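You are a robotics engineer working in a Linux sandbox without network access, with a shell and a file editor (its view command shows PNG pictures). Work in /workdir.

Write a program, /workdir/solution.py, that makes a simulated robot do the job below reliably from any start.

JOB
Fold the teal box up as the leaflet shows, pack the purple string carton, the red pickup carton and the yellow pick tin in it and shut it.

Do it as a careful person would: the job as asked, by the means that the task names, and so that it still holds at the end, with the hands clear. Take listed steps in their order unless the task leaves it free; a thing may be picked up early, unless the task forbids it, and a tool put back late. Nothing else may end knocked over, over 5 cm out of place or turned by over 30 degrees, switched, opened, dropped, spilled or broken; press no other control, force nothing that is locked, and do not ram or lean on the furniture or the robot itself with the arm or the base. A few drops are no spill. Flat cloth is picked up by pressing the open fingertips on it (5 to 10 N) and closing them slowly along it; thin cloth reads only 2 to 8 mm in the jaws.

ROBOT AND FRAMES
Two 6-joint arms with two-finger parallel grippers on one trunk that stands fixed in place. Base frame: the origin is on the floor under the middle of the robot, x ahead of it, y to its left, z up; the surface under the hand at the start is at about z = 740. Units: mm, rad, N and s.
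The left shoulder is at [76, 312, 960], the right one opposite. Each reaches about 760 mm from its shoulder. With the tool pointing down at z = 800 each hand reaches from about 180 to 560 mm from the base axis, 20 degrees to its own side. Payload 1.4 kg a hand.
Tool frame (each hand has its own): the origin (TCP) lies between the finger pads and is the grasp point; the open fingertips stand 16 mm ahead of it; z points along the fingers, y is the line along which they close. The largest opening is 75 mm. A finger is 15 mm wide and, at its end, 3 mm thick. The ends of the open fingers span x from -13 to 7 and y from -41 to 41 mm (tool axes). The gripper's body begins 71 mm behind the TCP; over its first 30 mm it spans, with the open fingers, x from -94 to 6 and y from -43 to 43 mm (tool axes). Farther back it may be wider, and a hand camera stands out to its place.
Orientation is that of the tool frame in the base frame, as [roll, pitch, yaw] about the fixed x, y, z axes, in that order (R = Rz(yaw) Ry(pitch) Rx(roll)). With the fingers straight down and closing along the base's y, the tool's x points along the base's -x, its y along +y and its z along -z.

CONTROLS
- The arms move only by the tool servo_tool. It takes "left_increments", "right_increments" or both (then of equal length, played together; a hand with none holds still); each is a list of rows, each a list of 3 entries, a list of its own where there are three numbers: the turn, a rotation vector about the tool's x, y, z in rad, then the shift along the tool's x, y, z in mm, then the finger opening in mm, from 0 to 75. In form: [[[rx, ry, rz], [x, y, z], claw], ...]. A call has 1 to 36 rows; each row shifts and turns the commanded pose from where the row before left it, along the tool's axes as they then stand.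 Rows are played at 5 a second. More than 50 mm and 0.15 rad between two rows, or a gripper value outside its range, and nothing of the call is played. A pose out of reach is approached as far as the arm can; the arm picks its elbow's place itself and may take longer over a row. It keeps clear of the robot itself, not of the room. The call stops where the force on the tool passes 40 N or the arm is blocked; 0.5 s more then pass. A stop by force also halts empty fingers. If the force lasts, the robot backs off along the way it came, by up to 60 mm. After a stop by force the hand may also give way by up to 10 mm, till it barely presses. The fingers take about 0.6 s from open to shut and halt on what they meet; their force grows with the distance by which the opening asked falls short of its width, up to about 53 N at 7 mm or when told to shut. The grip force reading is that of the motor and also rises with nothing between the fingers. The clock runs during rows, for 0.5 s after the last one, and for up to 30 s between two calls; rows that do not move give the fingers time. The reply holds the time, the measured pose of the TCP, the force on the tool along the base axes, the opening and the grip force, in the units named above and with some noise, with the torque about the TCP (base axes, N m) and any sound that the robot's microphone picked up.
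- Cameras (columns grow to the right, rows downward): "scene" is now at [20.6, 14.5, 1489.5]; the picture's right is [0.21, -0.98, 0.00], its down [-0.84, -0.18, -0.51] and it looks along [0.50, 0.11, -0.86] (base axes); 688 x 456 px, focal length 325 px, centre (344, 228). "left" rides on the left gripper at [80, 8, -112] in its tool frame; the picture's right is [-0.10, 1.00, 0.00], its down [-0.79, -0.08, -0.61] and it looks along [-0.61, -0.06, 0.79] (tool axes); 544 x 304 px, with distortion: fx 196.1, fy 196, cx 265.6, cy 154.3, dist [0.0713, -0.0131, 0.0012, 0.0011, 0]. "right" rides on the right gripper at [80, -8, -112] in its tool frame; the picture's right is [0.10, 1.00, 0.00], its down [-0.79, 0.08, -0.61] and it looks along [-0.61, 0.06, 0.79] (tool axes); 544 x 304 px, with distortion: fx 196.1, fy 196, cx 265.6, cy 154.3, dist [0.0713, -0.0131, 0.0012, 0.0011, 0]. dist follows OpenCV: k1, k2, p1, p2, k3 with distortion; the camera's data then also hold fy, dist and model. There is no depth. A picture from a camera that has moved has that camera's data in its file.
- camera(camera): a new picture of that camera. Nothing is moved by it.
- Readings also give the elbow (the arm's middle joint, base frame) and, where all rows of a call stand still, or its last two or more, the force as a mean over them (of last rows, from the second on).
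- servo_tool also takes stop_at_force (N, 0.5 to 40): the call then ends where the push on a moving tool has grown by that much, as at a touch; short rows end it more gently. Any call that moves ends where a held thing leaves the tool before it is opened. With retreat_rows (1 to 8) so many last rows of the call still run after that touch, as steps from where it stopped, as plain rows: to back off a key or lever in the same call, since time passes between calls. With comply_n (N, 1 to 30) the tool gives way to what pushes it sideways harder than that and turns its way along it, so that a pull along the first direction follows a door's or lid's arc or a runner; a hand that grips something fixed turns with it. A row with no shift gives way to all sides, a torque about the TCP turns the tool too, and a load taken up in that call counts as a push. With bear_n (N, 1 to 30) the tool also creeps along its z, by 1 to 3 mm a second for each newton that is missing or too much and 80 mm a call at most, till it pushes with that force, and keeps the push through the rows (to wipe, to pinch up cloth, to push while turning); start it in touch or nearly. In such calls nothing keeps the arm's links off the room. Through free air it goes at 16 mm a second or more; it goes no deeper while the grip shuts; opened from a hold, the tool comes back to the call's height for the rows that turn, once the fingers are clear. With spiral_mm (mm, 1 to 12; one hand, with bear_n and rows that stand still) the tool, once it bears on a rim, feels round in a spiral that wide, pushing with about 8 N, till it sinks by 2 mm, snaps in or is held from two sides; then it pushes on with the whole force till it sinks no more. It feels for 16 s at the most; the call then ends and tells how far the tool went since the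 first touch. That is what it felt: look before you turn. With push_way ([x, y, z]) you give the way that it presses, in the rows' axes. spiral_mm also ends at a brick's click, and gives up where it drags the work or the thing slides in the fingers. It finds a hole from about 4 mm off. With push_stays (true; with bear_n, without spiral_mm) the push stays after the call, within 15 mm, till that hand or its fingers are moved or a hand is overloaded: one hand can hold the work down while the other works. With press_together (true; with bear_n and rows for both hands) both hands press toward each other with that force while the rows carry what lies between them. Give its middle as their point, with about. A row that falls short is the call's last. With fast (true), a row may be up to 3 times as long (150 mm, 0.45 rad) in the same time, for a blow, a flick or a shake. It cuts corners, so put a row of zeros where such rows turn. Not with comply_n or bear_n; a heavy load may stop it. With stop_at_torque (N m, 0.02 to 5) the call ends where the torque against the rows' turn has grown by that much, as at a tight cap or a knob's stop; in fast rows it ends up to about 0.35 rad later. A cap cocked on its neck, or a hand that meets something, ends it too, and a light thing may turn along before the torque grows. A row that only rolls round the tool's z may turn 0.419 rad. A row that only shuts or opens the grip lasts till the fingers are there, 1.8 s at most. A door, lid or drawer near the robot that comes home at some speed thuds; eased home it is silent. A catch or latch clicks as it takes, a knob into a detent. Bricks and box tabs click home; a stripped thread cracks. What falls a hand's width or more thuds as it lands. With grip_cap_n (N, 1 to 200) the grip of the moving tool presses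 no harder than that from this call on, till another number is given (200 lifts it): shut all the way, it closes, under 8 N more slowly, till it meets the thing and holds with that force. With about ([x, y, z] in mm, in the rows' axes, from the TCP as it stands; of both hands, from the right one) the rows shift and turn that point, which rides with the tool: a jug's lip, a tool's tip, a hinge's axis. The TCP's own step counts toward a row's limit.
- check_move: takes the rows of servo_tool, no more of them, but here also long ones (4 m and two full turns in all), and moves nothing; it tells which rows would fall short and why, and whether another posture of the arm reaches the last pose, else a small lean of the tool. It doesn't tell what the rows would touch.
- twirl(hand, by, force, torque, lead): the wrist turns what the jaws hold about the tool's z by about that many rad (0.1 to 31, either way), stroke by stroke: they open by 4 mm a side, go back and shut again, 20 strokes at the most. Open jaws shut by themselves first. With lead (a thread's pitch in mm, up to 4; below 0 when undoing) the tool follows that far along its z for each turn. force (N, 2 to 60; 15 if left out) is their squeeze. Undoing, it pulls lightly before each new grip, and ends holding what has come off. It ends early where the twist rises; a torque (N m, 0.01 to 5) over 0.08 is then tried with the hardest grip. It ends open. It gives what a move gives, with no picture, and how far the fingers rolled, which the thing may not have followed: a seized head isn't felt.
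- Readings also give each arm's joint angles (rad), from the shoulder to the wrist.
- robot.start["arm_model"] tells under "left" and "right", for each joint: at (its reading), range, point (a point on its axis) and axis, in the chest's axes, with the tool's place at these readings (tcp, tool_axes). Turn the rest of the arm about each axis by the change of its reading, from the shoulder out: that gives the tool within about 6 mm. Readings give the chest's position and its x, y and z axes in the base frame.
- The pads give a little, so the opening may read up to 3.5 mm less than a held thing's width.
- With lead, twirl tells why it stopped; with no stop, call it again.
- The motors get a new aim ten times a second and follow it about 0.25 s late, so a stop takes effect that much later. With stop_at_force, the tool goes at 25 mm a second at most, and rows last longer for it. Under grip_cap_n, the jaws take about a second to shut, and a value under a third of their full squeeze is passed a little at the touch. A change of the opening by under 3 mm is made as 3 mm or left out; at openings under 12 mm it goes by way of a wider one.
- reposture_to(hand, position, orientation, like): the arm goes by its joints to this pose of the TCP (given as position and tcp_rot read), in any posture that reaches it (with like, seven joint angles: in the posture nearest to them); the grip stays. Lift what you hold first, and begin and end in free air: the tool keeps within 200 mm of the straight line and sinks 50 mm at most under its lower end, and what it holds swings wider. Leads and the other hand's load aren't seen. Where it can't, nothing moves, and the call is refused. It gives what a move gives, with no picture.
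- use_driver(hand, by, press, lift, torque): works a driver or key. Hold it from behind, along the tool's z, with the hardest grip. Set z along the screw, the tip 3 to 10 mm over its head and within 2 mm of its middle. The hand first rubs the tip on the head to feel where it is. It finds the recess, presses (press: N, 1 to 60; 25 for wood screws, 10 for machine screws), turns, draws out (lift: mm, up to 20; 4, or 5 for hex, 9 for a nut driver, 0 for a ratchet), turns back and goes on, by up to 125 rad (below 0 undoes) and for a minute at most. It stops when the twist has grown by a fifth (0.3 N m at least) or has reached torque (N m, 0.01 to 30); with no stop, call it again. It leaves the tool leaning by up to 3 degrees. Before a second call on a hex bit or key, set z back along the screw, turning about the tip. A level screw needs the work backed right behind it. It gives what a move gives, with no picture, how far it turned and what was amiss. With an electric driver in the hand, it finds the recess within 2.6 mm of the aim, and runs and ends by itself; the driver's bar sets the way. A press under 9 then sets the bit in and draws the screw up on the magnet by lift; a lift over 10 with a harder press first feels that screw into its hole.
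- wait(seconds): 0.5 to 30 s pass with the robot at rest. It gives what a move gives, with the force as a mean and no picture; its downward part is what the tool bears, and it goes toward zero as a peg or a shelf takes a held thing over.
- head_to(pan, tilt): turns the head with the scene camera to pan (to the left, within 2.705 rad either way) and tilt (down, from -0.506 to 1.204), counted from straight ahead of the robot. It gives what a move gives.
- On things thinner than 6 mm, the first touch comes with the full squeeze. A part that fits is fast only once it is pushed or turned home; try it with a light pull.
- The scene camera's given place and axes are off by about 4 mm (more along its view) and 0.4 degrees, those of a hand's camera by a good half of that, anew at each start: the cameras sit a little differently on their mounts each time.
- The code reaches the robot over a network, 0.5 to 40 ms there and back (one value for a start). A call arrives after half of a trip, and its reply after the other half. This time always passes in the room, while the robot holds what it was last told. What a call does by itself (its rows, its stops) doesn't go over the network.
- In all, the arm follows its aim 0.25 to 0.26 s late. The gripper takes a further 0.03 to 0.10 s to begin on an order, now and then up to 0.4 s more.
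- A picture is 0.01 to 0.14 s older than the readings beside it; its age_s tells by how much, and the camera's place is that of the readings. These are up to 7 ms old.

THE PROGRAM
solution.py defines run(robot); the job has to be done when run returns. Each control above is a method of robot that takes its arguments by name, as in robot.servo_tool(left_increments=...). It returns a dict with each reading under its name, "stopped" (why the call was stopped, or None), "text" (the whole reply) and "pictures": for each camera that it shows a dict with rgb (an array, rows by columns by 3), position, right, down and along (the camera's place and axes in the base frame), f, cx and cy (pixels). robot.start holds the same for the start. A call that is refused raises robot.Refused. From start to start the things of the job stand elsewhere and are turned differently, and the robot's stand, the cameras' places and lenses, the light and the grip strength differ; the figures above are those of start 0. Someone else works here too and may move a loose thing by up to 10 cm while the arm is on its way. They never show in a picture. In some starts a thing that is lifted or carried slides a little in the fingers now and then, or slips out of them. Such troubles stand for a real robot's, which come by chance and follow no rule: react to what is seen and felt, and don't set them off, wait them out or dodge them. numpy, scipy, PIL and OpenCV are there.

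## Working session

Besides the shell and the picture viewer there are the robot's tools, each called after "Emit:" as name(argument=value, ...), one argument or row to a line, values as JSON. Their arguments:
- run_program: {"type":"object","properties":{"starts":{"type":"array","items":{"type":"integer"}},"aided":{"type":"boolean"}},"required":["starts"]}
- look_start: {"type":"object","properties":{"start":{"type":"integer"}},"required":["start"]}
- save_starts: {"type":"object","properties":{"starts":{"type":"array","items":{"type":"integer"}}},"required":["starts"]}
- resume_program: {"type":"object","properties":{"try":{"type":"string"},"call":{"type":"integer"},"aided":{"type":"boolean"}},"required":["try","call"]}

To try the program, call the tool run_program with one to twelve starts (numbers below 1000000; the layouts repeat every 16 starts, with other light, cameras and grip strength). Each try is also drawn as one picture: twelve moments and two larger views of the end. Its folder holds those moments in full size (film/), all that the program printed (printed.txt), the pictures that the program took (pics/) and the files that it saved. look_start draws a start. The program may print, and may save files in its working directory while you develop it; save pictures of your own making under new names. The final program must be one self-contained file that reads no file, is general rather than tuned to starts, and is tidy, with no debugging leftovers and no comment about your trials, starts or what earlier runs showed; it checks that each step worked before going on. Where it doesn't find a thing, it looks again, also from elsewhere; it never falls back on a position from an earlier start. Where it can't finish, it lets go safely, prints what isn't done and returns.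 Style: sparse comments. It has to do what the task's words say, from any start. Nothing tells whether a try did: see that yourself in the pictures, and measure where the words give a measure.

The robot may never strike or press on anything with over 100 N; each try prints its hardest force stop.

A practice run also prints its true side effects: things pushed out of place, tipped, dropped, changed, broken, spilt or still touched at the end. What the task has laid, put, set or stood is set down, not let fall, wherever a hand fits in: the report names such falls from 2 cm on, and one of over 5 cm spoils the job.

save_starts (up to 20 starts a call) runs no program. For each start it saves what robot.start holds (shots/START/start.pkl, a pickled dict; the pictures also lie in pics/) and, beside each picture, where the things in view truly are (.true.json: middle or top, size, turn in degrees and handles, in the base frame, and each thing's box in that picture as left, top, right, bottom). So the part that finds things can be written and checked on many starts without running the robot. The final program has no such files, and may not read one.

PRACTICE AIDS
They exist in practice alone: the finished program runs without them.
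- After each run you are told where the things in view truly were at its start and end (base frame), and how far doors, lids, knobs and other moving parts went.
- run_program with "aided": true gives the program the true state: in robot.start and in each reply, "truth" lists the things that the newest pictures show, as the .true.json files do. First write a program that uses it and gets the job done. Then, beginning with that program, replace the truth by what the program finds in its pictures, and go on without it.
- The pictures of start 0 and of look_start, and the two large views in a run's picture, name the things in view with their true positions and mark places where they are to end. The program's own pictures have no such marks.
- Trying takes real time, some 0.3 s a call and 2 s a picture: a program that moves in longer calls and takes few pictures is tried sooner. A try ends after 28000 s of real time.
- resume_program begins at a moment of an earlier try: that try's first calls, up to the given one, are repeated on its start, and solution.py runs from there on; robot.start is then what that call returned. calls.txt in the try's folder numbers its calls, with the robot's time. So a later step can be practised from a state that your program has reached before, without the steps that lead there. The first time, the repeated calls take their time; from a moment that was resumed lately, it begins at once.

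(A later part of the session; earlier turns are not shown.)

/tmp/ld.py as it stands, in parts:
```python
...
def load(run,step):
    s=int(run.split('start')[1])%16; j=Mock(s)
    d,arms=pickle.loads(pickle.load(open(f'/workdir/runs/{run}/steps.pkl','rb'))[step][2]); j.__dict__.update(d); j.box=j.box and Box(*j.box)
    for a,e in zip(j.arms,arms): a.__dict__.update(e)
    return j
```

```bash
cd /workdir; for d in $(ls -d runs/* | tail -12); do echo "== $d"; grep -E "SETBACK|GAVE|END|Traceback|Error" $d/log.txt | cut -c1-260; done
```

```text
== runs/080_start0
END 26 | call 354 clock 855.3 T[[ 423. -121.  741.] -4 tilt 0] fs=90 ns=90 ffe=90 nfe=90 fbe=90 nbe=90 fw=90 wt=88 iw=91 bw=88 lid=91 flap=88 fwg=91 nwg=91
== runs/080_start12
END 26 | call 333 clock 818.7 T[[ 426. -119.  741.] -4 tilt 0] fs=90 ns=90 ffe=90 nfe=90 fbe=90 nbe=90 fw=90 wt=88 iw=91 bw=88 lid=91 flap=88 fwg=91 nwg=90
== runs/080_start13
  SETBACK Setback('stopped in row 2 (left hand): the force on the tool passed its limit at 40 N (the readings are from after the stop); the commanded pose is now the measured one') ['fold_front_wall', 'go', 'go', 'play'] T[[ 381. -239.  742.] 0 tilt 0] fs=90 n
GAVE UP the box cannot be made out
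== runs/080_start15
END 26 | call 356 clock 850.9 T[[ 418. -134.  741.] -5 tilt 0] fs=90 ns=90 ffe=90 nfe=90 fbe=90 nbe=90 fw=90 wt=87 iw=92 bw=88 lid=91 flap=89 fwg=91 nwg=90
== runs/080_start2
  SETBACK Setback('a pose was out of reach') ['lay_out', 'begin', 'go', 'go', 'play'] T[[ 379. -180.  742.] -10 tilt 0] 
END 26 | call 374 clock 923.9 T[[ 423. -118.  741.] -4 tilt 0] fs=90 ns=90 ffe=90 nfe=90 fbe=90 nbe=90 fw=90 wt=85 iw=94 bw=87 lid=90 flap=89 fwg=91 nwg=90
== runs/080_start25
  SETBACK Setback('the yellow pick tin has slipped out') ['pack', 'require'] T[[ 406. -122.  741.] -21 tilt 0] fs=90 ns=89 ffe=90 nfe=90 fbe=87 nbe=87 fw=90 wt=84 iw=95 bw=11 lid=14 flap=67 fwg=91 nwg=91
END 26 | call 368 clock 892.0 T[[ 426. -117.  741.] -4 tilt 0] fs=90 ns=89 ffe=90 nfe=90 fbe=90 nbe=90 fw=90 wt=84 iw=96 bw=90 lid=88 flap=92 fwg=91 nwg=90
== runs/080_start27
END 26 | call 372 clock 911.1 T[[427. -67. 741.] -5 tilt 0] fs=90 ns=90 ffe=90 nfe=90 fbe=90 nbe=90 fw=90 wt=86 iw=93 bw=88 lid=94 flap=86 fwg=91 nwg=90
== runs/080_start3
  SETBACK Setback('the red pickup carton has slipped out') ['pack', 'require'] T[[ 404. -125.  741.] -20 tilt 0] fs=90 ns=90 ffe=90 nfe=90 fbe=87 nbe=87 fw=90 wt=84 iw=95 bw=12 lid=12 flap=68 fwg=91 nwg=91
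  SETBACK Setback('stopped in row 6 (left hand): the force on the tool passed its limit at 40 N (the readings are from after the stop); the commanded pose is now the measured one') ['pack', 'begin', 'go', 'go', 'play'] T[[ 404. -125.  741.] -20 tilt 0] fs=90 n
END 26 | call 378 clock 924.7 T[[ 423. -140.  741.] -5 tilt 0] fs=90 ns=90 ffe=90 nfe=90 fbe=90 nbe=90 fw=90 wt=84 iw=95 bw=88 lid=91 flap=89 fwg=91 nwg=91
== runs/080_start4
  SETBACK Setback('the yellow pick tin is not where it was') ['pack', 'require'] T[[ 382. -168.  741.] -20 tilt 0] fs=90 ns=90 ffe=90 nfe=90 fbe=87 nbe=87 fw=90 wt=83 iw=96 bw=12 lid=13 flap=68 fwg=91 nwg=90
  SETBACK Setback('the yellow pick tin is not where it was') ['pack', 'require'] T[[ 382. -168.  741.] -20 tilt 0] fs=90 ns=90 ffe=90 nfe=90 fbe=87 nbe=87 fw=90 wt=83 iw=96 bw=12 lid=13 flap=68 fwg=91 nwg=90
END 26 | call 378 clock 903.4 T[[ 423. -127.  741.] -3 tilt 0] fs=90 ns=90 ffe=90 nfe=90 fbe=89 nbe=90 fw=90 wt=82 iw=97 bw=87 lid=89 flap=90 fwg=91 nwg=90
== runs/080_start5
  SETBACK Setback('the red pickup carton has slipped out') ['pack', 'require'] T[[ 390. -153.  741.] -19 tilt 0] fs=90 ns=89 ffe=90 nfe=90 fbe=87 nbe=87 fw=90 wt=85 iw=94 bw=13 lid=12 flap=67 fwg=91 nwg=90
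  SETBACK Setback('the red pickup carton is not to be seen') ['pack', 'bring_in_reach', 'find'] T[[ 390. -153.  741.] -19 tilt 0] fs=90 ns=89 ffe=90 nfe=90 fbe=87 nbe=87 fw=90 wt=85 iw=94 bw=13 lid=12 flap=67 fwg=91 nwg=90
  SETBACK Setback('the red pickup carton is not to be seen') ['pack', 'bring_in_reach', 'find'] T[[ 390. -153.  741.] -19 tilt 0] fs=90 ns=89 ffe=90 nfe=90 fbe=87 nbe=87 fw=90 wt=85 iw=94 bw=13 lid=12 flap=67 fwg=91 nwg=90
  SETBACK Setback('the red pickup carton is not to be seen') ['pack', 'bring_in_reach', 'find'] T[[ 390. -153.  741.] -19 tilt 0] fs=90 ns=89 ffe=90 nfe=90 fbe=87 nbe=87 fw=90 wt=85 iw=94 bw=13 lid=12 flap=67 fwg=91 nwg=90
  SETBACK Setback('the red pickup carton is not to be seen') ['pack', 'bring_in_reach', 'find'] T[[ 390. -153.  741.] -19 tilt 0] fs=90 ns=89 ffe=90 nfe=90 fbe=87 nbe=87 fw=90 wt=85 iw=94 bw=13 lid=12 flap=67 fwg=91 nwg=90
GAVE UP the red pickup carton is not to be seen
== runs/080_start6
END 26 | call 346 clock 852.4 T[[ 424. -118.  741.] -4 tilt 0] fs=90 ns=90 ffe=90 nfe=90 fbe=90 nbe=90 fw=90 wt=86 iw=93 bw=87 lid=89 flap=90 fwg=91 nwg=91
== runs/080_start8
  SETBACK Setback('the yellow pick tin is not where it was') ['pack', 'require'] T[[ 427. -113.  741.] -21 tilt 0] fs=89 ns=89 ffe=90 nfe=90 fbe=86 nbe=87 fw=90 wt=82 iw=97 bw=13 lid=10 flap=68 fwg=91 nwg=91
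END 26 | call 352 clock 856.0 T[[ 429. -110.  741.] -4 tilt 0] fs=89 ns=89 ffe=90 nfe=90 fbe=90 nbe=90 fw=90 wt=81 iw=98 bw=90 lid=89 flap=91 fwg=91 nwg=91
```

```bash
cd /workdir; sed -n '/def pack_options/,/def shut_options/p' src/e.py; sed -n '/^ITEMS/,$p' src/c.py; sed -n '/def find_items/,$p' src/d.py
```

```text
    def pack_options(self, name, place, box):
        left, (length, width, _, _), slot = self.left, *ITEMS[name]
        azimuth = np.degrees(np.arctan2(place[1] - 300, place[0] - 60))
        inward, heading = -Rz(azimuth)[:, 0], box.place[2]
        source, target = V(*place[:2], TABLE + 7 + CARD * within(box, place)), box.point(*slot, CARD + 7)
        small = length < OPEN - 10
        for turn, size in ((0, width), (180, width), (90, length), (270, length))[:4 if small else 2]:
            yaw = azimuth + (place[2] + turn - azimuth + 180) % 360 - 180
            wide = min(OPEN, size + (12 if within(box, place) else 22))
            for lean in ((30, 25) if slot[0] > 0 else (30, 25, 35, 40, 45)):
                for roll in (0, -10, 10, -20, 20):
                    def pose(p, t, opening=0):
                        return tip(p, Rz(yaw + (heading - yaw) * t) @ Rx(roll * (1 - t)) @ Ry(-lean) @ DOWN, opening)
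                    top, over = source + 25 * inward * (1 - within(box, place)) + V(0, 0, 72), target + V(0, 0, 68)
                    yield 0.004 * abs(lean - 28) + 0.008 * abs(roll) + 0.05 * (size == length), [
                        {left: [pose(top - V(0, 0, 10), 0, wide), pose(source + V(0, 0, 28), 0, wide), pose(source, 0, wide)]},
                        {left: [pose(source + V(0, 0, 28), 0)] + [pose(top + (over - top) * t, t) for t in np.linspace(0, 1, 5)]},
                        {left: [pose(target + V(0, 0, 25), 1), pose(target, 1)]},
                        {left: [pose(target, 1, size + 10), pose(over, 1, size + 10)]}]

    def set_for_packing(self):
        self.park(self.right)
        self.arrange((405, -120, -20), self.slot_options, self.hold_wall(self.left, -25, 17))
        self.let_go(self.left)

    def slot_options(self, box):
        yield 0, [{self.left: [tip(box.point(*slot, z), box.B @ Ry(-30 if slot[0] > 0 else -35) @ DOWN, 60) for _, slot in ITEMS.values() for z in (10, 78)]}]

    def find(self, name):
        """The item's place, on the table or in the box; look from elsewhere if it is not seen."""
        for pan in (None, 0.3, -0.5):
            if pan is not None:
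                self.take(self.robot.head_to(pan=pan, tilt=1.05))
            place = self.seek(self.view('scene'), name, (self.near - 30, self.near + 560, -450, 550))
            if pan is not None:
                self.take(self.robot.head_to(pan=-0.1, tilt=1.05))
            if place is not None:
                return place
        raise Setback(f'the {name} is not to be seen')

    def seek(self, view, name, area):
        place = find_item(view, name, area, box=self.box)
        return find_item(view, name, area, TABLE + CARD, self.box) if place is not None and within(self.box, place) else place

    def lies_well(self, name, place):
        x, y, _ = ((item_points(name, place) - self.box.o) @ self.box.B).T
        return abs(x).max() < 95 and -88 < y.min() and y.max() < 72

    def drag_options(self, name, place):
        left, top = self.left, V(*place[:2], TABLE + ITEMS[name][0][2])
        way = V(430, 130, top[2]) - top
        way *= min(1, 100 / np.linalg.norm(way))
        for lean, spin in product((10, 30, 45, 56, 64), (90, -90)):
            Q = Rz(np.degrees(np.arctan2(place[1] - 300, place[0] - 60))) @ Ry(-lean) @ Rz(spin) @ DOWN
            yield 0.001 * lean, [{left: [tip(top + V(0, 0, z), Q) for z in (45, 10)]},
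                                 {left: [left.pushing(tip(top + way * t, Q), V(0, 0, -3.5)) for t in (0, 0, 0.5, 1)]},
                                 {left: [tip(top + way + V(0, 0, z), Q) for z in (3, 45)]}]

    def bring_in_reach(self, name):
        """Draw an item that cannot be grasped where it lies to a better place; return where it is."""
        for attempt in range(3):
            self.park(self.left)
            self.look()
            place = self.find(name)
            self.items.pop(name, None)
            hemmed_in = gap(dots(item_points(name, place)), self.box.cloud()) < 22
            if attempt == 2 or within(self.box, place) or not hemmed_in and self.room(self.choose(self.pack_options(name, place, self.box))[1]) > 0:
                return place
            reach, drag, leave = self.choose(self.drag_options(name, place))[1]
            self.begin(reach)
            self.go(drag, step=8)
            self.go(leave, rest=0)

    def pack(self, name):
        left = self.left
        place = self.bring_in_reach(name)
        if not self.lies_well(name, place):
            self.travel(left, self.choose(self.pack_options(name, place, self.box))[1][0][left][0], rest=3)
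            seen = self.seek(self.view('left'), name, around(place, 90))
            require(seen is not None and np.linalg.norm(seen[:2] - place[:2]) < 20, f'the {name} is not where it was')
            reach, carry, lower, leave = self.choose(self.pack_options(name, seen, self.box))[1]
            self.begin(reach, rest=2)
            self.go({left: [altered(left.goal, opening=0)]}, rest=4, grip_cap_n=20)
            size = leave[left][0][2] - 10
            require(size - 6 < left.width < size + 4, f'the {name} is not in the jaws')
            self.way_back = [altered(pose, opening=0) for pose in reach[left]]
            self.go(carry)
            require(left.width > size - 6, f'the {name} has slipped out')
            self.go(lower, rest=2, step=15)
            self.way_back = None
            self.go({left: leave[left][:1]}, rest=3, grip_cap_n=200)
            self.go(leave, rest=0)
            self.park(left)
            self.look()
            place = self.find(name)
        require(self.lies_well(name, place), f'the {name} does not lie well inside')
        self.items.pop(name, None)
        self.packed[name] = place

    # ------------------------------------------------------------ shutting

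    def shut_options(self, box):
ITEMS = {'purple string carton': ((98, 54, 20, 0), (0, -51)),
         'red pickup carton': ((92, 46, 26, 0), (41, 26)),
         'yellow pick tin': ((60, 46, 18, 7), (-44, 24))}


def item_points(name, place, floor=TABLE):
    length, width, height, radius = ITEMS[name][0]
    a = np.radians(np.arange(0, 360, 45) + 22.5)
    ring = np.sign(np.c_[np.cos(a), np.sin(a)]) * V(length / 2 - radius, width / 2 - radius) + 1.08 * radius * np.c_[np.cos(a), np.sin(a)]
    return np.vstack([np.c_[ring, [z] * 8] for z in (0, height)]) @ Rz(place[2]).T + V(*place[:2], floor)


def item_colour(name, rgb):
    """About 1 on the item, and 0 or less on the things round it."""
    r, g, b = np.moveaxis(rgb + 6, -1, 0)
    if 'purple' in name:
        return (np.minimum(b, 1.4 * r) - g) / np.maximum(r, b) / 0.3
    if 'red' in name:
        return np.minimum((r - g) / r - 0.2, 0.5 - 1.2 * abs(g - b) / r) / 0.35
    return np.minimum((g - b) / g - 0.35, 2.5 * (g / r - 0.6)) / 0.3 * (r > g)


def find_item(view, name, area, floor=TABLE, box=None):
    """Where the item lies within the area (x, y, heading), or None."""
    length, width, height, _ = ITEMS[name][0]
    eye, level, cell = view.pose[0], floor + height, 1.5
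    grid = plan_grid(*area, cell, level)
    colour = np.nan_to_num(sample(item_colour(name, view.rgb), view.pixels(grid)))
    ways = np.array([Rz(a)[:, 0] for a in range(0, 360, 15)])
    found = [(2.5, None)]
    for threshold in (0.25, 0.45, 0.65):
        mask = cv2.morphologyEx((colour > threshold).astype(np.uint8), cv2.MORPH_OPEN, np.ones((2, 2)), anchor=(0, 0))
        for outline in cv2.findContours(cv2.morphologyEx(mask, cv2.MORPH_CLOSE, np.ones((7, 7))), cv2.RETR_EXTERNAL, cv2.CHAIN_APPROX_SIMPLE)[0]:
            hull = cv2.convexHull(outline)
            if not 0.5 < cv2.contourArea(hull) * cell ** 2 / (length * width) < 2.2:
                continue
            X = grid[hull[:, 0, 1], hull[:, 0, 0]]
            ends = X[(X @ ways.T).argmax(0)]
            free = view.shows(ends + 3 * ways)
            if box is not None:
                free &= box.first_hit(eye, ends + 3 * ways, 0) > 1
            if free.sum() < 14:
                continue

            def misfit(x):
                return ((cast(eye, item_points(name, x, floor), level) @ ways.T).max(0) + x[3] - (ends * ways).sum(1))[free]
            for heading in (0, 45, 90, 135):
                fitted = least_squares(lambda x: np.r_[misfit(x), x[3]], V(*X.mean(0)[:2], heading, 0), loss='soft_l1', ftol=1e-3)
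                found.append((abs(misfit(fitted.x)).mean() + 0.3 * abs(fitted.x[3]), fitted.x[:3]))
    return min(found, key=lambda f: f[0])[1]
    def find_items(self, view):
        """Update the places of the items on the table; return the names of those that are seen."""
        places = {name: find_item(view, name, (self.near - 30, self.near + 560, -450, 550)) for name in ITEMS if name not in self.packed}
        places = {name: place for name, place in places.items() if place is not None}
        self.items.update(places)
        return places


def row_count(a, b, step, turn):
    return int(max(1, np.ceil(max(np.linalg.norm(b[0] - a[0]) / step, np.linalg.norm(unrot(a[1].T @ b[1])) / turn) - 0.01)))


def increments(start, path):
    return [[unrot(Q.T @ R).tolist(), (Q.T @ (p - q)).tolist(), float(np.clip(opening, 0, OPEN))]
            for (q, Q, _), (p, R, opening) in zip([start] + path, path)]
```

```bash
cd /workdir; cat > /tmp/items_log.py <<'E'
import sys,pickle,numpy as np
for run in sys.argv[1:]:
    shots=pickle.load(open(f'/workdir/runs/{run}/shots.pkl','rb')); last={}
    print('==',run)
    for i,s in enumerate(shots):
        for n,t in s['truth'].items():
            if n.split()[0] in('red','purple','yellow'):
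                key=(*np.round(np.array(t['centre'])/3),round(t['yaw']/4),round(t['tilt']/4))
                if n in last and max(abs(np.array(key)-last[n]))>1: print('  #%d %.0fs %s'%(i,s['clock'],s['cam']),n[:3],t['centre'],t['yaw'],'tilt',t['tilt'])
                if n not in last or max(abs(np.array(key)-last[n]))>1: last[n]=np.array(key)
E
python3 /tmp/items_log.py 080_start5 080_start6 080_start8 080_start3 080_start25; sed -n '/STEP 23/,/SETBACK/p' runs/080_start5/log.txt | cut -c1-120;  sed -n '/STEP 23/,/STEP 24/p' runs/080_start3/log.txt | cut -c1-120 | head -30
```

```text
== 080_start5
  #74 796s scene pur [377.0, -202.0, 753.0] -19.0 tilt 0
  #79 821s scene red [421.0, -119.0, 766.0] -11.0 tilt 90
== 080_start6
  #70 717s scene pur [507.0, 114.0, 750.0] -136.0 tilt 0
  #73 742s scene pur [388.0, -166.0, 753.0] 159.0 tilt 0
  #78 770s scene red [444.0, -106.0, 756.0] 159.0 tilt 0
  #83 796s scene yel [379.0, -87.0, 766.0] -21.0 tilt 32
  #85 807s scene pur [421.0, -167.0, 753.0] 176.0 tilt 0
  #85 807s scene red [458.0, -94.0, 756.0] 175.0 tilt 0
  #85 807s scene yel [390.0, -94.0, 766.0] -5.0 tilt 32
== 080_start8
  #71 730s scene pur [404.0, -159.0, 753.0] -21.0 tilt 0
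  #76 759s scene red [470.0, -101.0, 756.0] -21.0 tilt 0
  #80 766s left yel [689.0, 61.0, 749.0] 178.0 tilt 0
  #85 800s scene yel [403.0, -81.0, 766.0] 159.0 tilt 30
  #87 811s scene pur [420.0, -160.0, 753.0] -5.0 tilt 0
  #87 811s scene red [465.0, -86.0, 756.0] -5.0 tilt 0
  #87 811s scene yel [394.0, -87.0, 765.0] 175.0 tilt 29
== 080_start3
  #72 757s scene pur [377.0, -171.0, 753.0] 159.0 tilt 0
  #77 783s scene red [238.0, 51.0, 753.0] 68.0 tilt 0
  #85 838s scene red [444.0, -114.0, 756.0] 159.0 tilt 0
  #90 868s scene yel [368.0, -88.0, 752.0] 159.0 tilt 0
  #92 879s scene pur [408.0, -190.0, 753.0] 175.0 tilt 0
  #92 879s scene red [457.0, -116.0, 756.0] 175.0 tilt 0
  #92 879s scene yel [376.0, -112.0, 752.0] 176.0 tilt 0
== 080_start25
  #70 752s scene pur [376.0, -169.0, 753.0] -21.0 tilt 0
  #75 778s scene red [446.0, -112.0, 756.0] -21.0 tilt 0
  #80 805s scene yel [583.0, 205.0, 749.0] 103.0 tilt 0
  #84 835s scene yel [371.0, -89.0, 752.0] 160.0 tilt 0
  #86 846s scene pur [412.0, -171.0, 753.0] -5.0 tilt 0
  #86 846s scene red [462.0, -96.0, 756.0] -5.0 tilt 0
  #86 846s scene yel [384.0, -95.0, 752.0] 177.0 tilt 0
STEP 23 pack the red pickup carton | call 302 clock 796.0 real 1447
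  look #76 796s trust 0.81 [ 391.  -152.7  -19.2] roll -0  | T[[ 390. -152.  741.] -19 tilt 0] fs=90 ns=89 ffe=90 nfe=90
  choose bring_in_reach worth 0.15 room 0.16
  choose pack worth 0.15 room 0.16
  choose pack worth 0.15 room 0.16
    806 begin l [-87.6 154.4  10. ] err [-0. -3.  3.] F [ 0.1 -0.7  1.3] w 67.9
    809 pack l [-89.7 156.6   5.4] err [-2.  -0.9 -1.5] F [-0.3  0.1 -1.2] w 45.8
      ! ['stopped in row 12 (left hand): the held thing left the tool;']
    814 pack l [40.6 25.9 78.1] err [-0.4 -0.2 -0.1] F [ 4.8 -3.3  0.2] w 6.0
  SETBACK Setback('the red pickup carton has slipped out') ['pack', 'require'] T[[ 390. -153.  741.] -19 tilt 0] fs=90 n
STEP 23 pack the red pickup carton | call 292 clock 756.9 real 1372
  look #74 757s trust 0.80 [ 404.7 -121.2  -20.6] roll -0  | T[[ 404. -125.  741.] -20 tilt 0] fs=90 ns=90 ffe=90 nfe=90
  choose bring_in_reach worth 0.18 room 0.18
  choose pack worth 0.18 room 0.18
  choose pack worth 0.14 room 0.15
    767 begin l [-203.6   96.5    5.9] err [ 1.2 -2.7 -1.1] F [-0.   0.9  0.4] w 67.9
    770 pack l [-204.5   96.6    5.4] err [ 0.3 -2.6 -1.6] F [0.6 0.2 1.8] w 45.9
      ! ['stopped in row 5 (left hand): the held thing left the tool; ']
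    775 pack l [37.7 25.5 78.8] err [-3.3 -0.4  0.6] F [-0.3 -0.3  0.3] w 0.0
  SETBACK Setback('the red pickup carton has slipped out') ['pack', 'require'] T[[ 404. -125.  741.] -20 tilt 0] fs=90 n
  RECOVER
    776 let_go l [35.9 25.4 76.3] err [-1.7 -0.2 -3.6] F [ 2.8 -1.4  0.3] w 22.0
    778 let_go l [  6.5  26.7 143.8] err [-1.1  0.7 -3. ] F [11.2 -8.8  0.9] w 22.0
  look #77 783s trust 0.80 [ 404.5 -121.1  -20.5] roll -0  | T[[ 404. -125.  741.] -20 tilt 0] fs=90 ns=90 ffe=90 nfe=90
  look #78 783s trust 0.80 [ 404.6 -121.1  -20.5] roll -0  | T[[ 404. -125.  741.] -20 tilt 0] fs=90 ns=90 ffe=90 nfe=90
  choose bring_in_reach worth 0.11 room 0.20
  choose pack worth 0.11 room 0.20
  choose pack worth 0.06 room 0.15
      ! ['stopped in row 6 (left hand): the force on the tool passed its limit at 40 N (the readings are from after the 
    796 begin l [-221.5  101.6   12.1] err [0. 0. 0.] F [ 3.5 -1.1 -1.4] w 67.9
  SETBACK Setback('stopped in row 6 (left hand): the force on the tool passed its limit at 40 N (the readings are from a
  RECOVER
    797 let_go l [-224.9  101.5   13.1] err [-3.2 -0.  -0.3] F [0.4 0.5 0.6] w 75.0
    798 let_go l [-215.   130.3   77. ] err [-3.1 -1.4 -2.4] F [ 0.6 -1.6 -2.8] w 75.0
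  look #81 807s trust 0.80 [ 404.6 -121.3  -20.5] roll -0  | T[[ 404. -125.  741.] -20 tilt 0] fs=90 ns=90 ffe=90 nfe=90
  look #82 807s trust 0.80 [ 404.6 -121.3  -20.5] roll -0  | T[[ 404. -125.  741.] -20 tilt 0] fs=90 ns=90 ffe=90 nfe=90
  choose bring_in_reach worth 0.11 room 0.20
  choose pack worth 0.11 room 0.20
  choose pack worth 0.07 room 0.16
    820 begin l [-219.2  100.2   11.1] err [ 1.2 -1.   4.3] F [-1.6  1.5  5.6] w 67.9
```

```bash
cd /workdir; sed -n '/STEP 14/,$p' runs/080_start13/log.txt | cut -c1-250 | head -24; echo; sed -n '/STEP 14/,/STEP 15/p' runs/080_start12/log.txt | cut -c1-130; sed -n '/def front_wall_options/,/def pitch_options/p' src/e.py; sed -n '/def let_go/,/def box_room/p' src/e.py
```

```text
STEP 14 fold the front wall | call 165 clock 445.4 real 785
  spot [ 392. -230.    0.] -> None 0.2s
    448 arrange l [-11.4 181.8  15.3] err [  6.1 -12.4  24.4] F [-1.6  2.   4.6] w 7.8
  choose arrange worth 0.16 room 0.20
    451 begin r [ 24.8 -40.   12.1] err [2.8 0.1 2.2] F [ 1.8 -0.2  2.9] w 0.0
    453 fold_front_wall r [ 19.3 -42.4   2.6] err [14.1  6.5 25.9] F [-1.6 -0.4 13.8] w 0.0
      ! ['stopped in row 2 (left hand): the held thing left the tool; ']
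    457 fold_front_wall l [ -1.9 135.4  10.6] err [-0.8  6.7 -7.4] F [-1.3  4.2  1.1] w 16.8
    459 fold_front_wall l [ -1.6 135.4  14.4] err [ 0.3 -1.8  9.3] F [0.1 0.6 3.3] w 3.1
    462 fold_front_wall l [ -1.8 144.3   3.5] err [ 20.1 -20.6  37.1] F [ 1.3  3.2 11. ] w 2.3
    470 fold_front_wall l [ -2.3 115.7  52. ] err [ -1.6  30.  -24.9] F [ 0.2  6.1 -2. ] w 2.3
    473 fold_front_wall l [ -1.9 128.9  33.8] err [-2.   1.  -4.8] F [ 2.1 -2.6 -0.4] w 74.9
    475 fold_front_wall l [  0.1 115.8  41.4] err [0.  2.  0.2] F [-3.5  2.9  2.9] w 74.9
    475 fold_front_wall r [ 17.3 -39.4   2.5] err [14.1 -2.4 26. ] F [ 1.4 -2.6 16.1] w 0.0
    478 fold_front_wall l [-4.  66.8 80.6] err [  8.1  18.6 -22. ] F [-3.1  7.7 -0.1] w 74.9
    479 fold_front_wall l [-5.7 73.6 67.4] err [  5.3  17.4 -18. ] F [-0.4  7.4  1.8] w 44.9
    481 fold_front_wall l [-6.3 70.4 55.1] err [ 9.2 15.9 -1.5] F [-1.4  7.7  3.3] w 42.1
    482 fold_front_wall l [-6.8 69.9 43.1] err [14.9  5.  18.7] F [0.  4.7 6.4] w 42.1
    484 fold_front_wall l [-7.5 71.3 37.1] err [18.1 -2.  32.5] F [-2.   6.6  9.2] w 37.4
      ! ['stopped in row 3 (left hand): the held thing left the tool; ']
    486 fold_front_wall l [-7.5 72.9 30. ] err [18.1 -4.3 31.3] F [-0.7  5.9  8.5] w 32.4
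      ! ['stopped in row 3 (left hand): the held thing left the tool; ']
    488 fold_front_wall l [-7.2 75.  27.9] err [18.5 -6.6 34.4] F [-4.7 11.8  9.4] w 26.1
      ! ['stopped in row 3 (left hand): the held thing left the tool; ']

STEP 14 fold the front wall | call 149 clock 400.3 real 793
  spot [ 392. -230.    0.] -> None 0.6s
    403 arrange l [ -8.4 174.1  24.7] err [  7.7 -13.7  26.4] F [-4.6  3.   5. ] w 2.6
  choose arrange worth 0.15 room 0.19
    406 begin r [ 22.  -43.2  12.9] err [ 0.  -3.1  3. ] F [0.4 0.1 1.7] w 0.0
    409 fold_front_wall r [ 16.4 -44.8   3.2] err [10.6  4.1 25.2] F [ 1.2  0.1 12.9] w 0.0
    412 fold_front_wall l [ -1.5 138.6  11. ] err [-0.4  9.8 -7.1] F [-1.8  3.6  0.6] w 17.2
    413 fold_front_wall l [ -1.7 139.   13.1] err [0.4 1.9 8. ] F [-6.2  7.4  8. ] w 3.0
    416 fold_front_wall l [ -2.  144.4   3.8] err [ 20.4 -20.9  37.7] F [-0.4  4.9 11.2] w 2.3
    425 fold_front_wall l [ -2.4 118.1  53.5] err [ -1.8  32.6 -23.5] F [ 0.6  6.5 -2.5] w 2.3
    427 fold_front_wall l [ -2.  127.   34.5] err [-2.  -0.7 -4.2] F [ 7.5 -6.3 -1.5] w 74.9
    429 fold_front_wall l [  0.6 114.4  41.6] err [0.6 0.8 0.1] F [-1.5  1.3  1.5] w 74.9
    429 fold_front_wall r [ 15.8 -43.2   3.3] err [12.1 -6.  25.7] F [ 3.3 -2.8 12.2] w 0.0
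    432 fold_front_wall l [-4.  68.6 80.3] err [  8.1  20.3 -22.4] F [-2.   8.6  0.3] w 74.9
    433 fold_front_wall l [-5.9 74.7 66.6] err [  5.3  18.4 -18.9] F [-1.5  7.5  0.4] w 43.9
    435 fold_front_wall l [-6.4 70.5 55.5] err [ 9.2 15.9 -1. ] F [-1.4  7.5  2.5] w 43.9
    436 fold_front_wall l [-7.3 70.8 43.7] err [14.6  5.9 19.5] F [0.6 4.4 6.3] w 41.2
    438 fold_front_wall l [-9.6 72.2 28.4] err [16.1 -1.6 24. ] F [ 3.1 -1.2  5.1] w 38.0
    439 fold_front_wall l [-9.7 74.8 25.4] err [16.3 -2.6 27.1] F [0.5 4.9 7.8] w 31.7
      ! ['stopped in row 2 (left hand): the held thing left the tool; ']
    442 fold_front_wall l [-9.5 76.9 23. ] err [16.5 -5.1 29.8] F [-0.7  4.3  7.8] w 26.4
    443 fold_front_wall l [-9.3 79.  22. ] err [14.2 -6.4 28.6] F [-2.3  5.9  8.6] w 21.4
    444 fold_front_wall l [-10.   78.9  11.9] err [  8.  -14.9  18.6] F [-1.8  2.1  4.1] w 24.4
    446 fold_front_wall l [-11.   79.9   4.3] err [  9.5 -14.9  23.7] F [-0.   1.3  4.6] w 26.1
    447 fold_front_wall l [-11.4  80.6   3.5] err [  9.3 -12.6  29.8] F [-2.5  4.5  7.7] w 30.0
    449 fold_front_wall l [-8.5 75.9  5.7] err [-3.4  0.3 -2.3] F [0.1 0.8 0.4] w 30.4
      ! ['stopped in row 3 (left hand): the held thing left the tool; ']
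    451 fold_front_wall l [-6.5 80.4  7.6] err [-1.5  0.8 -1.1] F [-2.   1.7 -0.9] w 21.8
    453 fold_front_wall l [-5.8 84.7  7.4] err [-0.7  1.1 -1.1] F [ 2.3 -4.  -0.3] w 14.9
    454 fold_front_wall l [-6.2 90.3  7.4] err [-1.3  4.  -1.1] F [ 0.9 -2.2 -0.4] w 8.9
    455 fold_front_wall l [-5.3 89.1  6.5] err [-0.4  2.9 -3. ] F [ 1.4 -2.  -0.9] w 24.1
    457 fold_front_wall l [-5.3 89.   6.6] err [-0.4  2.8 -2.9] F [ 0.7 -1.8  0.3] w 24.1
    457 fold_front_wall r [ 20.9 -40.7  93.9] err [-1.1 -0.7 -6. ] F [-0.1 -0.2 -1.7] w 0.0
    461 seat_tabs l [-6.2 90.7 16.3] err [-1.2  2.3 -4.7] F [-2.3  5.1 -0.1] w 24.1
      ! ['heard: click, click']
    462 seat_tabs l [-5.8 90.9 16.6] err [-0.8  2.5 -4.4] F [ 0.9 -1.5 -0.6] w 8.6
    466 seat_tabs l [-8.1 91.7  3.2] err [ 36.8 -39.5  66.6] F [-1.1  2.2 15. ] w 9.2
    468 seat_tabs l [-6.4 92.8  9.8] err [-1.4  4.3 -3.4] F [-1.7  4.3  0.5] w 9.2
    470 seat_tabs l [-4.9 90.8  9.5] err [-0.   2.4 -3.7] F [ 1.7 -2.2  0.5] w 30.4
    471 seat_tabs l [-8.8 90.3 67.1] err [ 1.2  2.  -4.9] F [  6.9 -12.8  -1.2] w 30.4
  look #47 476s trust 0.78 [ 381.2 -233.4   -1. ] roll -0 fw=84 | T[[ 382. -236.  742.] -1 tilt 0] fs=90 ns=90 ffe=90 nfe=90 fbe=8
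STEP 15 lock the front wall | call 188 clock 476.0 real 926
    def front_wall_options(self, box):
        for lean in (21, 29):
            hand = partial(from_front, box, lean=lean)
            yield 0.005 * (lean - 21), self.front_wall_plan(box, hand) + self.seating_plan(box, hand)

    def front_wall_plan(self, box, hand):
        left, right = self.arms
        pin = self.pin(box)

        def lower_finger(y, z, elevation, opening, inward=0, down=0):
            return left.pushing(tip(box.point(0, y, z), hand(elevation), opening, 1), box.B @ V(0, -inward, -down), 1)

        def behind(angle, r, elevation, opening, force=0, off=0):
            wall = box.but({'front wall': angle})
            pose = tip(wall.point(0, 91.5 + r, -off, 'front wall'), hand(elevation), opening, 1)
            return left.pushing(pose, wall.frame('front wall')[1][:, 2] * force, 1)

        def astride(bend, inward, down, z, off=0):
            top = np.interp(bend, (50, 100, 180), (48, 78, 88))
            wall = box.but({'front wall': 90, 'wall top': top, 'inner wall': bend - top})
            outer = wall.point(0, 90 + z, 0, 'front wall')
            span = (outer - wall.point(0, 179.4, -off, 'inner wall')) @ box.B
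            pose = tip(outer, hand(np.clip(np.degrees(np.arctan2(span[1], -span[2])), 33, 88)), np.linalg.norm(span), 1)
            return left.pushing(pose, box.B @ V(0, -inward, -down))

        def deep(z, width, down=0, opening=None):
            return altered(left.pushing(tip(box.point(-5, 90.5, z), hand(86), width, 1), V(0, 0, -down)), opening=opening)
        return [
            {right: pin[:2]}, {right: pin[2:]},
            {left: [lower_finger(165, 22, 35, 17), lower_finger(137, 8, 35, 17, 1.5)]}, {left: [lower_finger(138, 8, 35, 0, 1, 1)]},
            {left: [lower_finger(y, 3, elevation, 0, 0, 9) for y, elevation in ((141, 40), (145, 55), (145, 70), (145, 88))]},
            {left: [behind(angle, 56, 88, 0, force) for angle, force in ((3, 0), (15, 3), (30, 5), (45, 6), (62, 6))]},
            {left: [behind(35, 56, 84, 0), behind(35, 57, 82, 30, off=8), lower_finger(160, 20, 60, OPEN)]},
            {left: [lower_finger(165, 9, 36, OPEN), lower_finger(134, 10, 33, OPEN)],
             right: [right.pushing(tip(box.point(22, -40, CARD), pin[0][1]), box.B @ V(0, 3, -15))]},
            {left: [behind(a, 44, 33, OPEN, np.interp(a, (25, 60, 88, 90), (0, 5.5, 8.5, 10))) for a in (25, 35, 45, 55, 65, 72, 80, 88, 90)]},
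            {left: [astride(*a) for a in ((55, 10, 0, 45, 6), (75, 9, 4, 41), (95, 8, 8, 35), (115, 7, 10, 30),
                                          (130, 6, 10, 28), (145, 5, 10, 27), (160, 4, 9, 26))]},
            {left: [deep(22, 22, 6), deep(14, 26, 7), deep(7, 30, 7), deep(7, 30), deep(8, 22), deep(8, 14), deep(8, 9, opening=0)]},
            {left: [deep(9, 9, opening=24)], right: pin[1::-1]}]

    def seating_plan(self, box, hand):
        def pose(z, opening=0):
            return tip(box.point(-5, 88.2, z), hand(88), opening)
        return [{self.left: moves} for moves in ([pose(21, 24)], [pose(21)], [self.left.pushing(pose(13), V(0, 0, -17))],
                                                 [pose(13)], [pose(13, 30)], [on_wall(box, -10, 72, 30)])]

    def seat_tabs(self, plan):
        """A light grip that slides down the folded wall draws the tabs into the mouths of their slots."""
        astride, shut, slide, ease, release, leave = plan
        self.go(astride)
        self.go(shut, rest=4)
        self.check_grip(self.left, 2)
        self.go(slide, rest=3, step=8, grip_cap_n=9)
        self.go(ease, step=12)
        self.go(release, rest=2, grip_cap_n=200)
        self.go(leave, rest=0)
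        for arm in self.arms:
            self.park(arm)
        self.look()

    def fold_front_wall(self):
        left, right = self.arms
        plan = self.arrange((392, -230, 0), self.front_wall_options, self.hold_blank())
        reach, pin, deepen, pinch, bend, lift, release, under, raise_up, roll_over, squeeze, unpin, *seating = plan
        self.begin(reach, rest=0)
        self.go(pin, step=6)
        self.holding = None
        self.go({left: [left.pose, altered(left.pose, up=3, opening=17)] + deepen[left]}, step=10)
        self.go(pinch, rest=3)
        self.check_grip(left)
        self.expect({'front wall': (0, 90, 96)})
        self.go(bend, rest=2)
        self.wait(6)
        self.go(lift, rest=2)
        self.go(release)
        self.go(under)
        self.go(raise_up, rest=2, step=15)
        for pose in roll_over[left] + squeeze[left]:
            self.go({left: [pose]}, rest=2, step=12)
        self.check_grip(left, 2)
        self.box = self.box.but({'wall top': 88, 'inner wall': 92, **{k: 89 for k in CREASES if 'side' in k or 'front ear' in k}})
        self.go({left: unpin[left]}, rest=2)
        self.go(unpin, rest=0)
        self.park(right)
        self.seat_tabs(seating)
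        require(self.box.angles['front wall'] > 82, 'the front wall has sprung open')

    def lock_options(self, box):
        left = self.left
        for x in (-10, -40):
            for azimuth in (0, 25, -20):
                Q = box.B @ Rz(azimuth) @ Rx(-60) @ DOWN
                pose = box.point(x, 84.5, 57) - 6 * Q[:, 1], Q, 0
                yield 0.001 * abs(x) + 0.002 * abs(azimuth), [
                    {left: [altered(pose, up=30), altered(pose, up=4)]},
                    {left: [left.pushing(pose, V(0, 0, -force)) for force in (0, 4, 8, 12, 16 + 2 * self.setbacks_here)]}]

    def lock_front_wall(self):
        """Press the wall's top with the flank of a finger till the tabs click into the base."""
        left = self.left
        if self.setbacks_here:
            self.travel(left, on_wall(self.box, -10, 72, 30))
            self.seat_tabs(self.choose((0, self.seating_plan(self.box, partial(from_front, self.box, lean=lean))) for lean in (21, 29))[1])
        reach, press = self.choose(self.lock_options(self.box))[1]
        self.begin(reach, step=10)
        self.go(press, rest=5, step=8)
        self.go({left: press[left][::-1] + reach[left][::-1]}, step=12)
        self.park(left)
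        self.expect({'front wall': (30, 90, 96)})
        self.look()
        require(self.clicks >= 2 and self.box.angles['front wall'] > 80, 'the tabs have not clicked home')

    # ------------------------------------------------------------ back wall, wings and flap

    def pitch_options(self, box):
    def let_go(self, arm):
        if arm is self.left:
            self.holding = None
        pose = altered(arm.pose, up=1, opening=min(OPEN, arm.width + 22))
        self.go({arm: [pose]}, rest=2, grip_cap_n=200)
        ways = [[{arm: [altered(pose, up, back)]}] for up, back in ((15, 60), (40, 35), (70, 0), (0, 55), (20, 15))]
        self.go(self.choose((0.03 * k, way) for k, way in enumerate(ways))[1][0], rest=0)

    def box_room(self, way):
```

```bash
cd /workdir; sed -n '/STEP 14/,$p' runs/080_start13/log.txt | tail -n +25 | cut -c1-250 | sed 's/the force on the tool passed.*one/FORCE/' | cut -c1-200 | head -24; grep -A2 "SETBACK" runs/080_start13/log.txt | head -1 | sed 's/.*T\[\[/T[[/'; echo; tail -n 14 runs/080_start13/calls.txt | cut -c1-120; for d in runs/079_* runs/080_*; do echo -n "$d: "; sed -n '/STEP 14/,/STEP 15/p' $d/log.txt | grep -E "^ +[0-9]+ fold_front_wall l" | sed -n '14,19p' | sed -E 's/.*l \[ *([-0-9.]+) +([-0-9.]+) +([-0-9.]+) *\] err.* w (.*)/\2,\3,w\4/' | tr '\n' ' '; echo; done
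```

```text
    490 fold_front_wall l [-6.6 78.4 26. ] err [16.6 -6.7 32.4] F [0.4 2.2 9.3] w 19.1
    491 fold_front_wall l [-6.6 78.2 21.4] err [ 11.2 -15.1  28. ] F [-1.2  4.3  7.1] w 21.4
    492 fold_front_wall l [-7.2 76.6 13.1] err [ 12.8 -17.6  32.4] F [-0.1  1.8  6. ] w 24.6
      ! ['stopped in row 2 (left hand): FORCE']
    493 fold_front_wall l [-6.  72.8  5. ] err [0. 0. 0.] F [ 3.9 -5.2 -0.1] w 30.0
  SETBACK Setback('stopped in row 2 (left hand): FORCE') ['fold_front_wall', 'go', 'go', 'play'] T[[ 381. -239.  742.] 0 tilt 
  RECOVER
    494 let_go r [ 15.3 -31.9   8.6] err [2.  6.5 0.8] F [ 1.3 -0.3  2.1] w 21.8
    495 let_go r [ 15.  -51.1  74.8] err [-0.4  3.8 -5.8] F [-3.4  1.6 -3.8] w 21.8
    499 let_go l [-5.7 70.1  5.5] err [ 0.1 -2.6 -0.1] F [0.5 1.6 0.2] w 52.3
    500 let_go l [-36.5  83.4  62.9] err [ -2.4   5.6 -10.7] F [-0.4  1.3  0.3] w 52.6
  look FAILED #51 T[[288. 468. 934.] 43 tilt 32] fs=89 ns=88 ffe=88 nfe=87 fbe=86 nbe=87 fw=48 wt=9 iw=111 bw=2 lid=2
  RECOVER
  look FAILED #52 T[[288. 468. 934.] 43 tilt 32] fs=89 ns=89 ffe=88 nfe=87 fbe=86 nbe=87 fw=48 wt=9 iw=111 bw=2 lid=2
  RECOVER
  look FAILED #53 T[[288. 468. 934.] 43 tilt 32] fs=89 ns=89 ffe=88 nfe=87 fbe=86 nbe=87 fw=48 wt=9 iw=112 bw=2 lid=2
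  RECOVER
  look FAILED #54 T[[288. 468. 934.] 43 tilt 32] fs=89 ns=89 ffe=88 nfe=87 fbe=86 nbe=87 fw=48 wt=9 iw=112 bw=2 lid=2
GAVE UP the box cannot be made out
T[[ 381. -239.  742.] 0 tilt 0] fs=90 ns=90 ffe=90 nfe=90 fbe=87 nbe=87 fw=89 wt=96 iw=60

188 489.5 s servo_tool
189 490.8 s servo_tool
190 492.1 s servo_tool
191 493.0 s servo_tool
192 494.1 s servo_tool
193 495.2 s servo_tool
194 497.8 s servo_tool
195 498.9 s servo_tool
196 500.5 s servo_tool
197 505.9 s servo_tool
198 505.9 s camera
199 509.8 s camera
200 513.6 s camera
201 517.7 s camera
runs/079_start1: 79.5,27.5,w18.3 78.9,21.1,w22.0 77.2,11.4,w25.4 74.8,4.,w30.4 75.3,7.1,w30.4 80.9,6.3,w22.3 
runs/079_start10: 80.5,29.1,w19.3 80.3,25.4,w21.2 78.2,13.,w26.2 76.9,3.2,w28.5 77.,6.4,w29.0 80.2,6.1,w22.8 
runs/079_start12: 79.1,27.7,w19.1 78.7,21.4,w22.1 76.9,12.3,w25.7 74.9,3.2,w29.7 74.6,5.6,w30.0 77.9,6.5,w24.1 
runs/079_start13: 77.1,29.5,w19.1 77.5,24.3,w20.7 74.9,7.3,w26.5 73.3,2.3,w30.8 74.4,4.5,w28.1 77.8,4.5,w22.6 
runs/079_start14: 78.5,27.2,w18.1 76.8,17.3,w23.0 77.1,4.8,w23.2 80.4,4.6,w30.0 74.2,7.2,w30.2 79.7,7.4,w21.9 
runs/079_start2: 
runs/079_start3: 
runs/079_start4: 
runs/079_start5: 77.6,18.6,w21.8 79.4,12.,w21.7 77.8,6.4,w25.2 76.5,1.,w30.1 75.3,5.4,w30.4 81.1,6.1,w21.8 
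runs/079_start6: 80.7,26.1,w19.2 80.3,21.6,w20.9 78.2,9.6,w25.9 75.9,2.6,w30.0 75.6,4.5,w30.2 80.4,6.,w22.0 
runs/079_start7: 76.1,18.2,w21.4 77.4,10.3,w23.4 76.1,3.1,w26.7 76.5,2.6,w29.8 75.1,5.7,w30.1 80.6,6.5,w22.3 
runs/079_start8: 
runs/080_start0: 78.,27.7,w19.5 78.4,23.8,w21.3 76.4,10.2,w26.4 74.5,2.4,w30.6 74.9,5.2,w28.8 78.2,5.7,w24.3 
runs/080_start12: 79.,22.,w21.4 78.9,11.9,w24.4 79.9,4.3,w26.1 80.6,3.5,w30.0 75.9,5.7,w30.4 80.4,7.6,w21.8 
runs/080_start13: 78.4,26.,w19.1 78.2,21.4,w21.4 76.6,13.1,w24.6 72.8,5.,w30.0 
runs/080_start15: 76.9,25.7,w18.4 75.5,14.7,w23.0 76.1,4.1,w26.4 76.8,3.6,w29.6 73.,6.1,w29.8 78.2,10.8,w21.6 
runs/080_start2: 79.9,26.6,w18.4 79.5,23.2,w21.9 77.7,11.5,w25.3 75.4,2.3,w30.6 75.4,5.6,w30.2 78.7,5.5,w23.2 
runs/080_start25: 78.3,27.8,w19.1 78.,22.8,w21.2 77.3,13.5,w24.8 74.9,3.6,w30.1 74.1,5.3,w30.2 78.4,6.,w22.9 
runs/080_start27: 78.6,31.2,w18.4 78.1,26.9,w21.8 76.5,17.,w25.2 74.4,5.4,w30.2 73.3,9.6,w31.2 77.5,8.6,w24.0 
runs/080_start3: 78.5,27.5,w19.5 77.9,21.6,w21.7 76.,3.4,w27.0 76.5,2.8,w29.8 75.2,6.3,w30.1 78.1,6.,w23.2 
runs/080_start4: 76.3,16.8,w22.0 77.6,17.6,w21.3 78.6,4.6,w25.5 77.7,3.8,w29.7 74.3,7.1,w29.7 79.,6.6,w21.0 
runs/080_start5: 78.1,22.6,w20.8 79.3,16.8,w22.3 78.9,1.6,w26.5 78.9,1.1,w30.4 75.5,3.8,w30.2 79.4,3.9,w22.9 
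runs/080_start6: 79.9,29.2,w17.9 79.4,24.7,w21.4 78.1,15.1,w25.0 76.2,2.1,w30.0 75.5,4.2,w30.3 78.7,4.7,w23.0 
runs/080_start8: 78.6,27.7,w17.6 77.1,19.1,w22.7 75.8,10.1,w26.2 74.2,4.3,w30.1 73.3,6.4,w30.4 77.,7.,w22.7 
```

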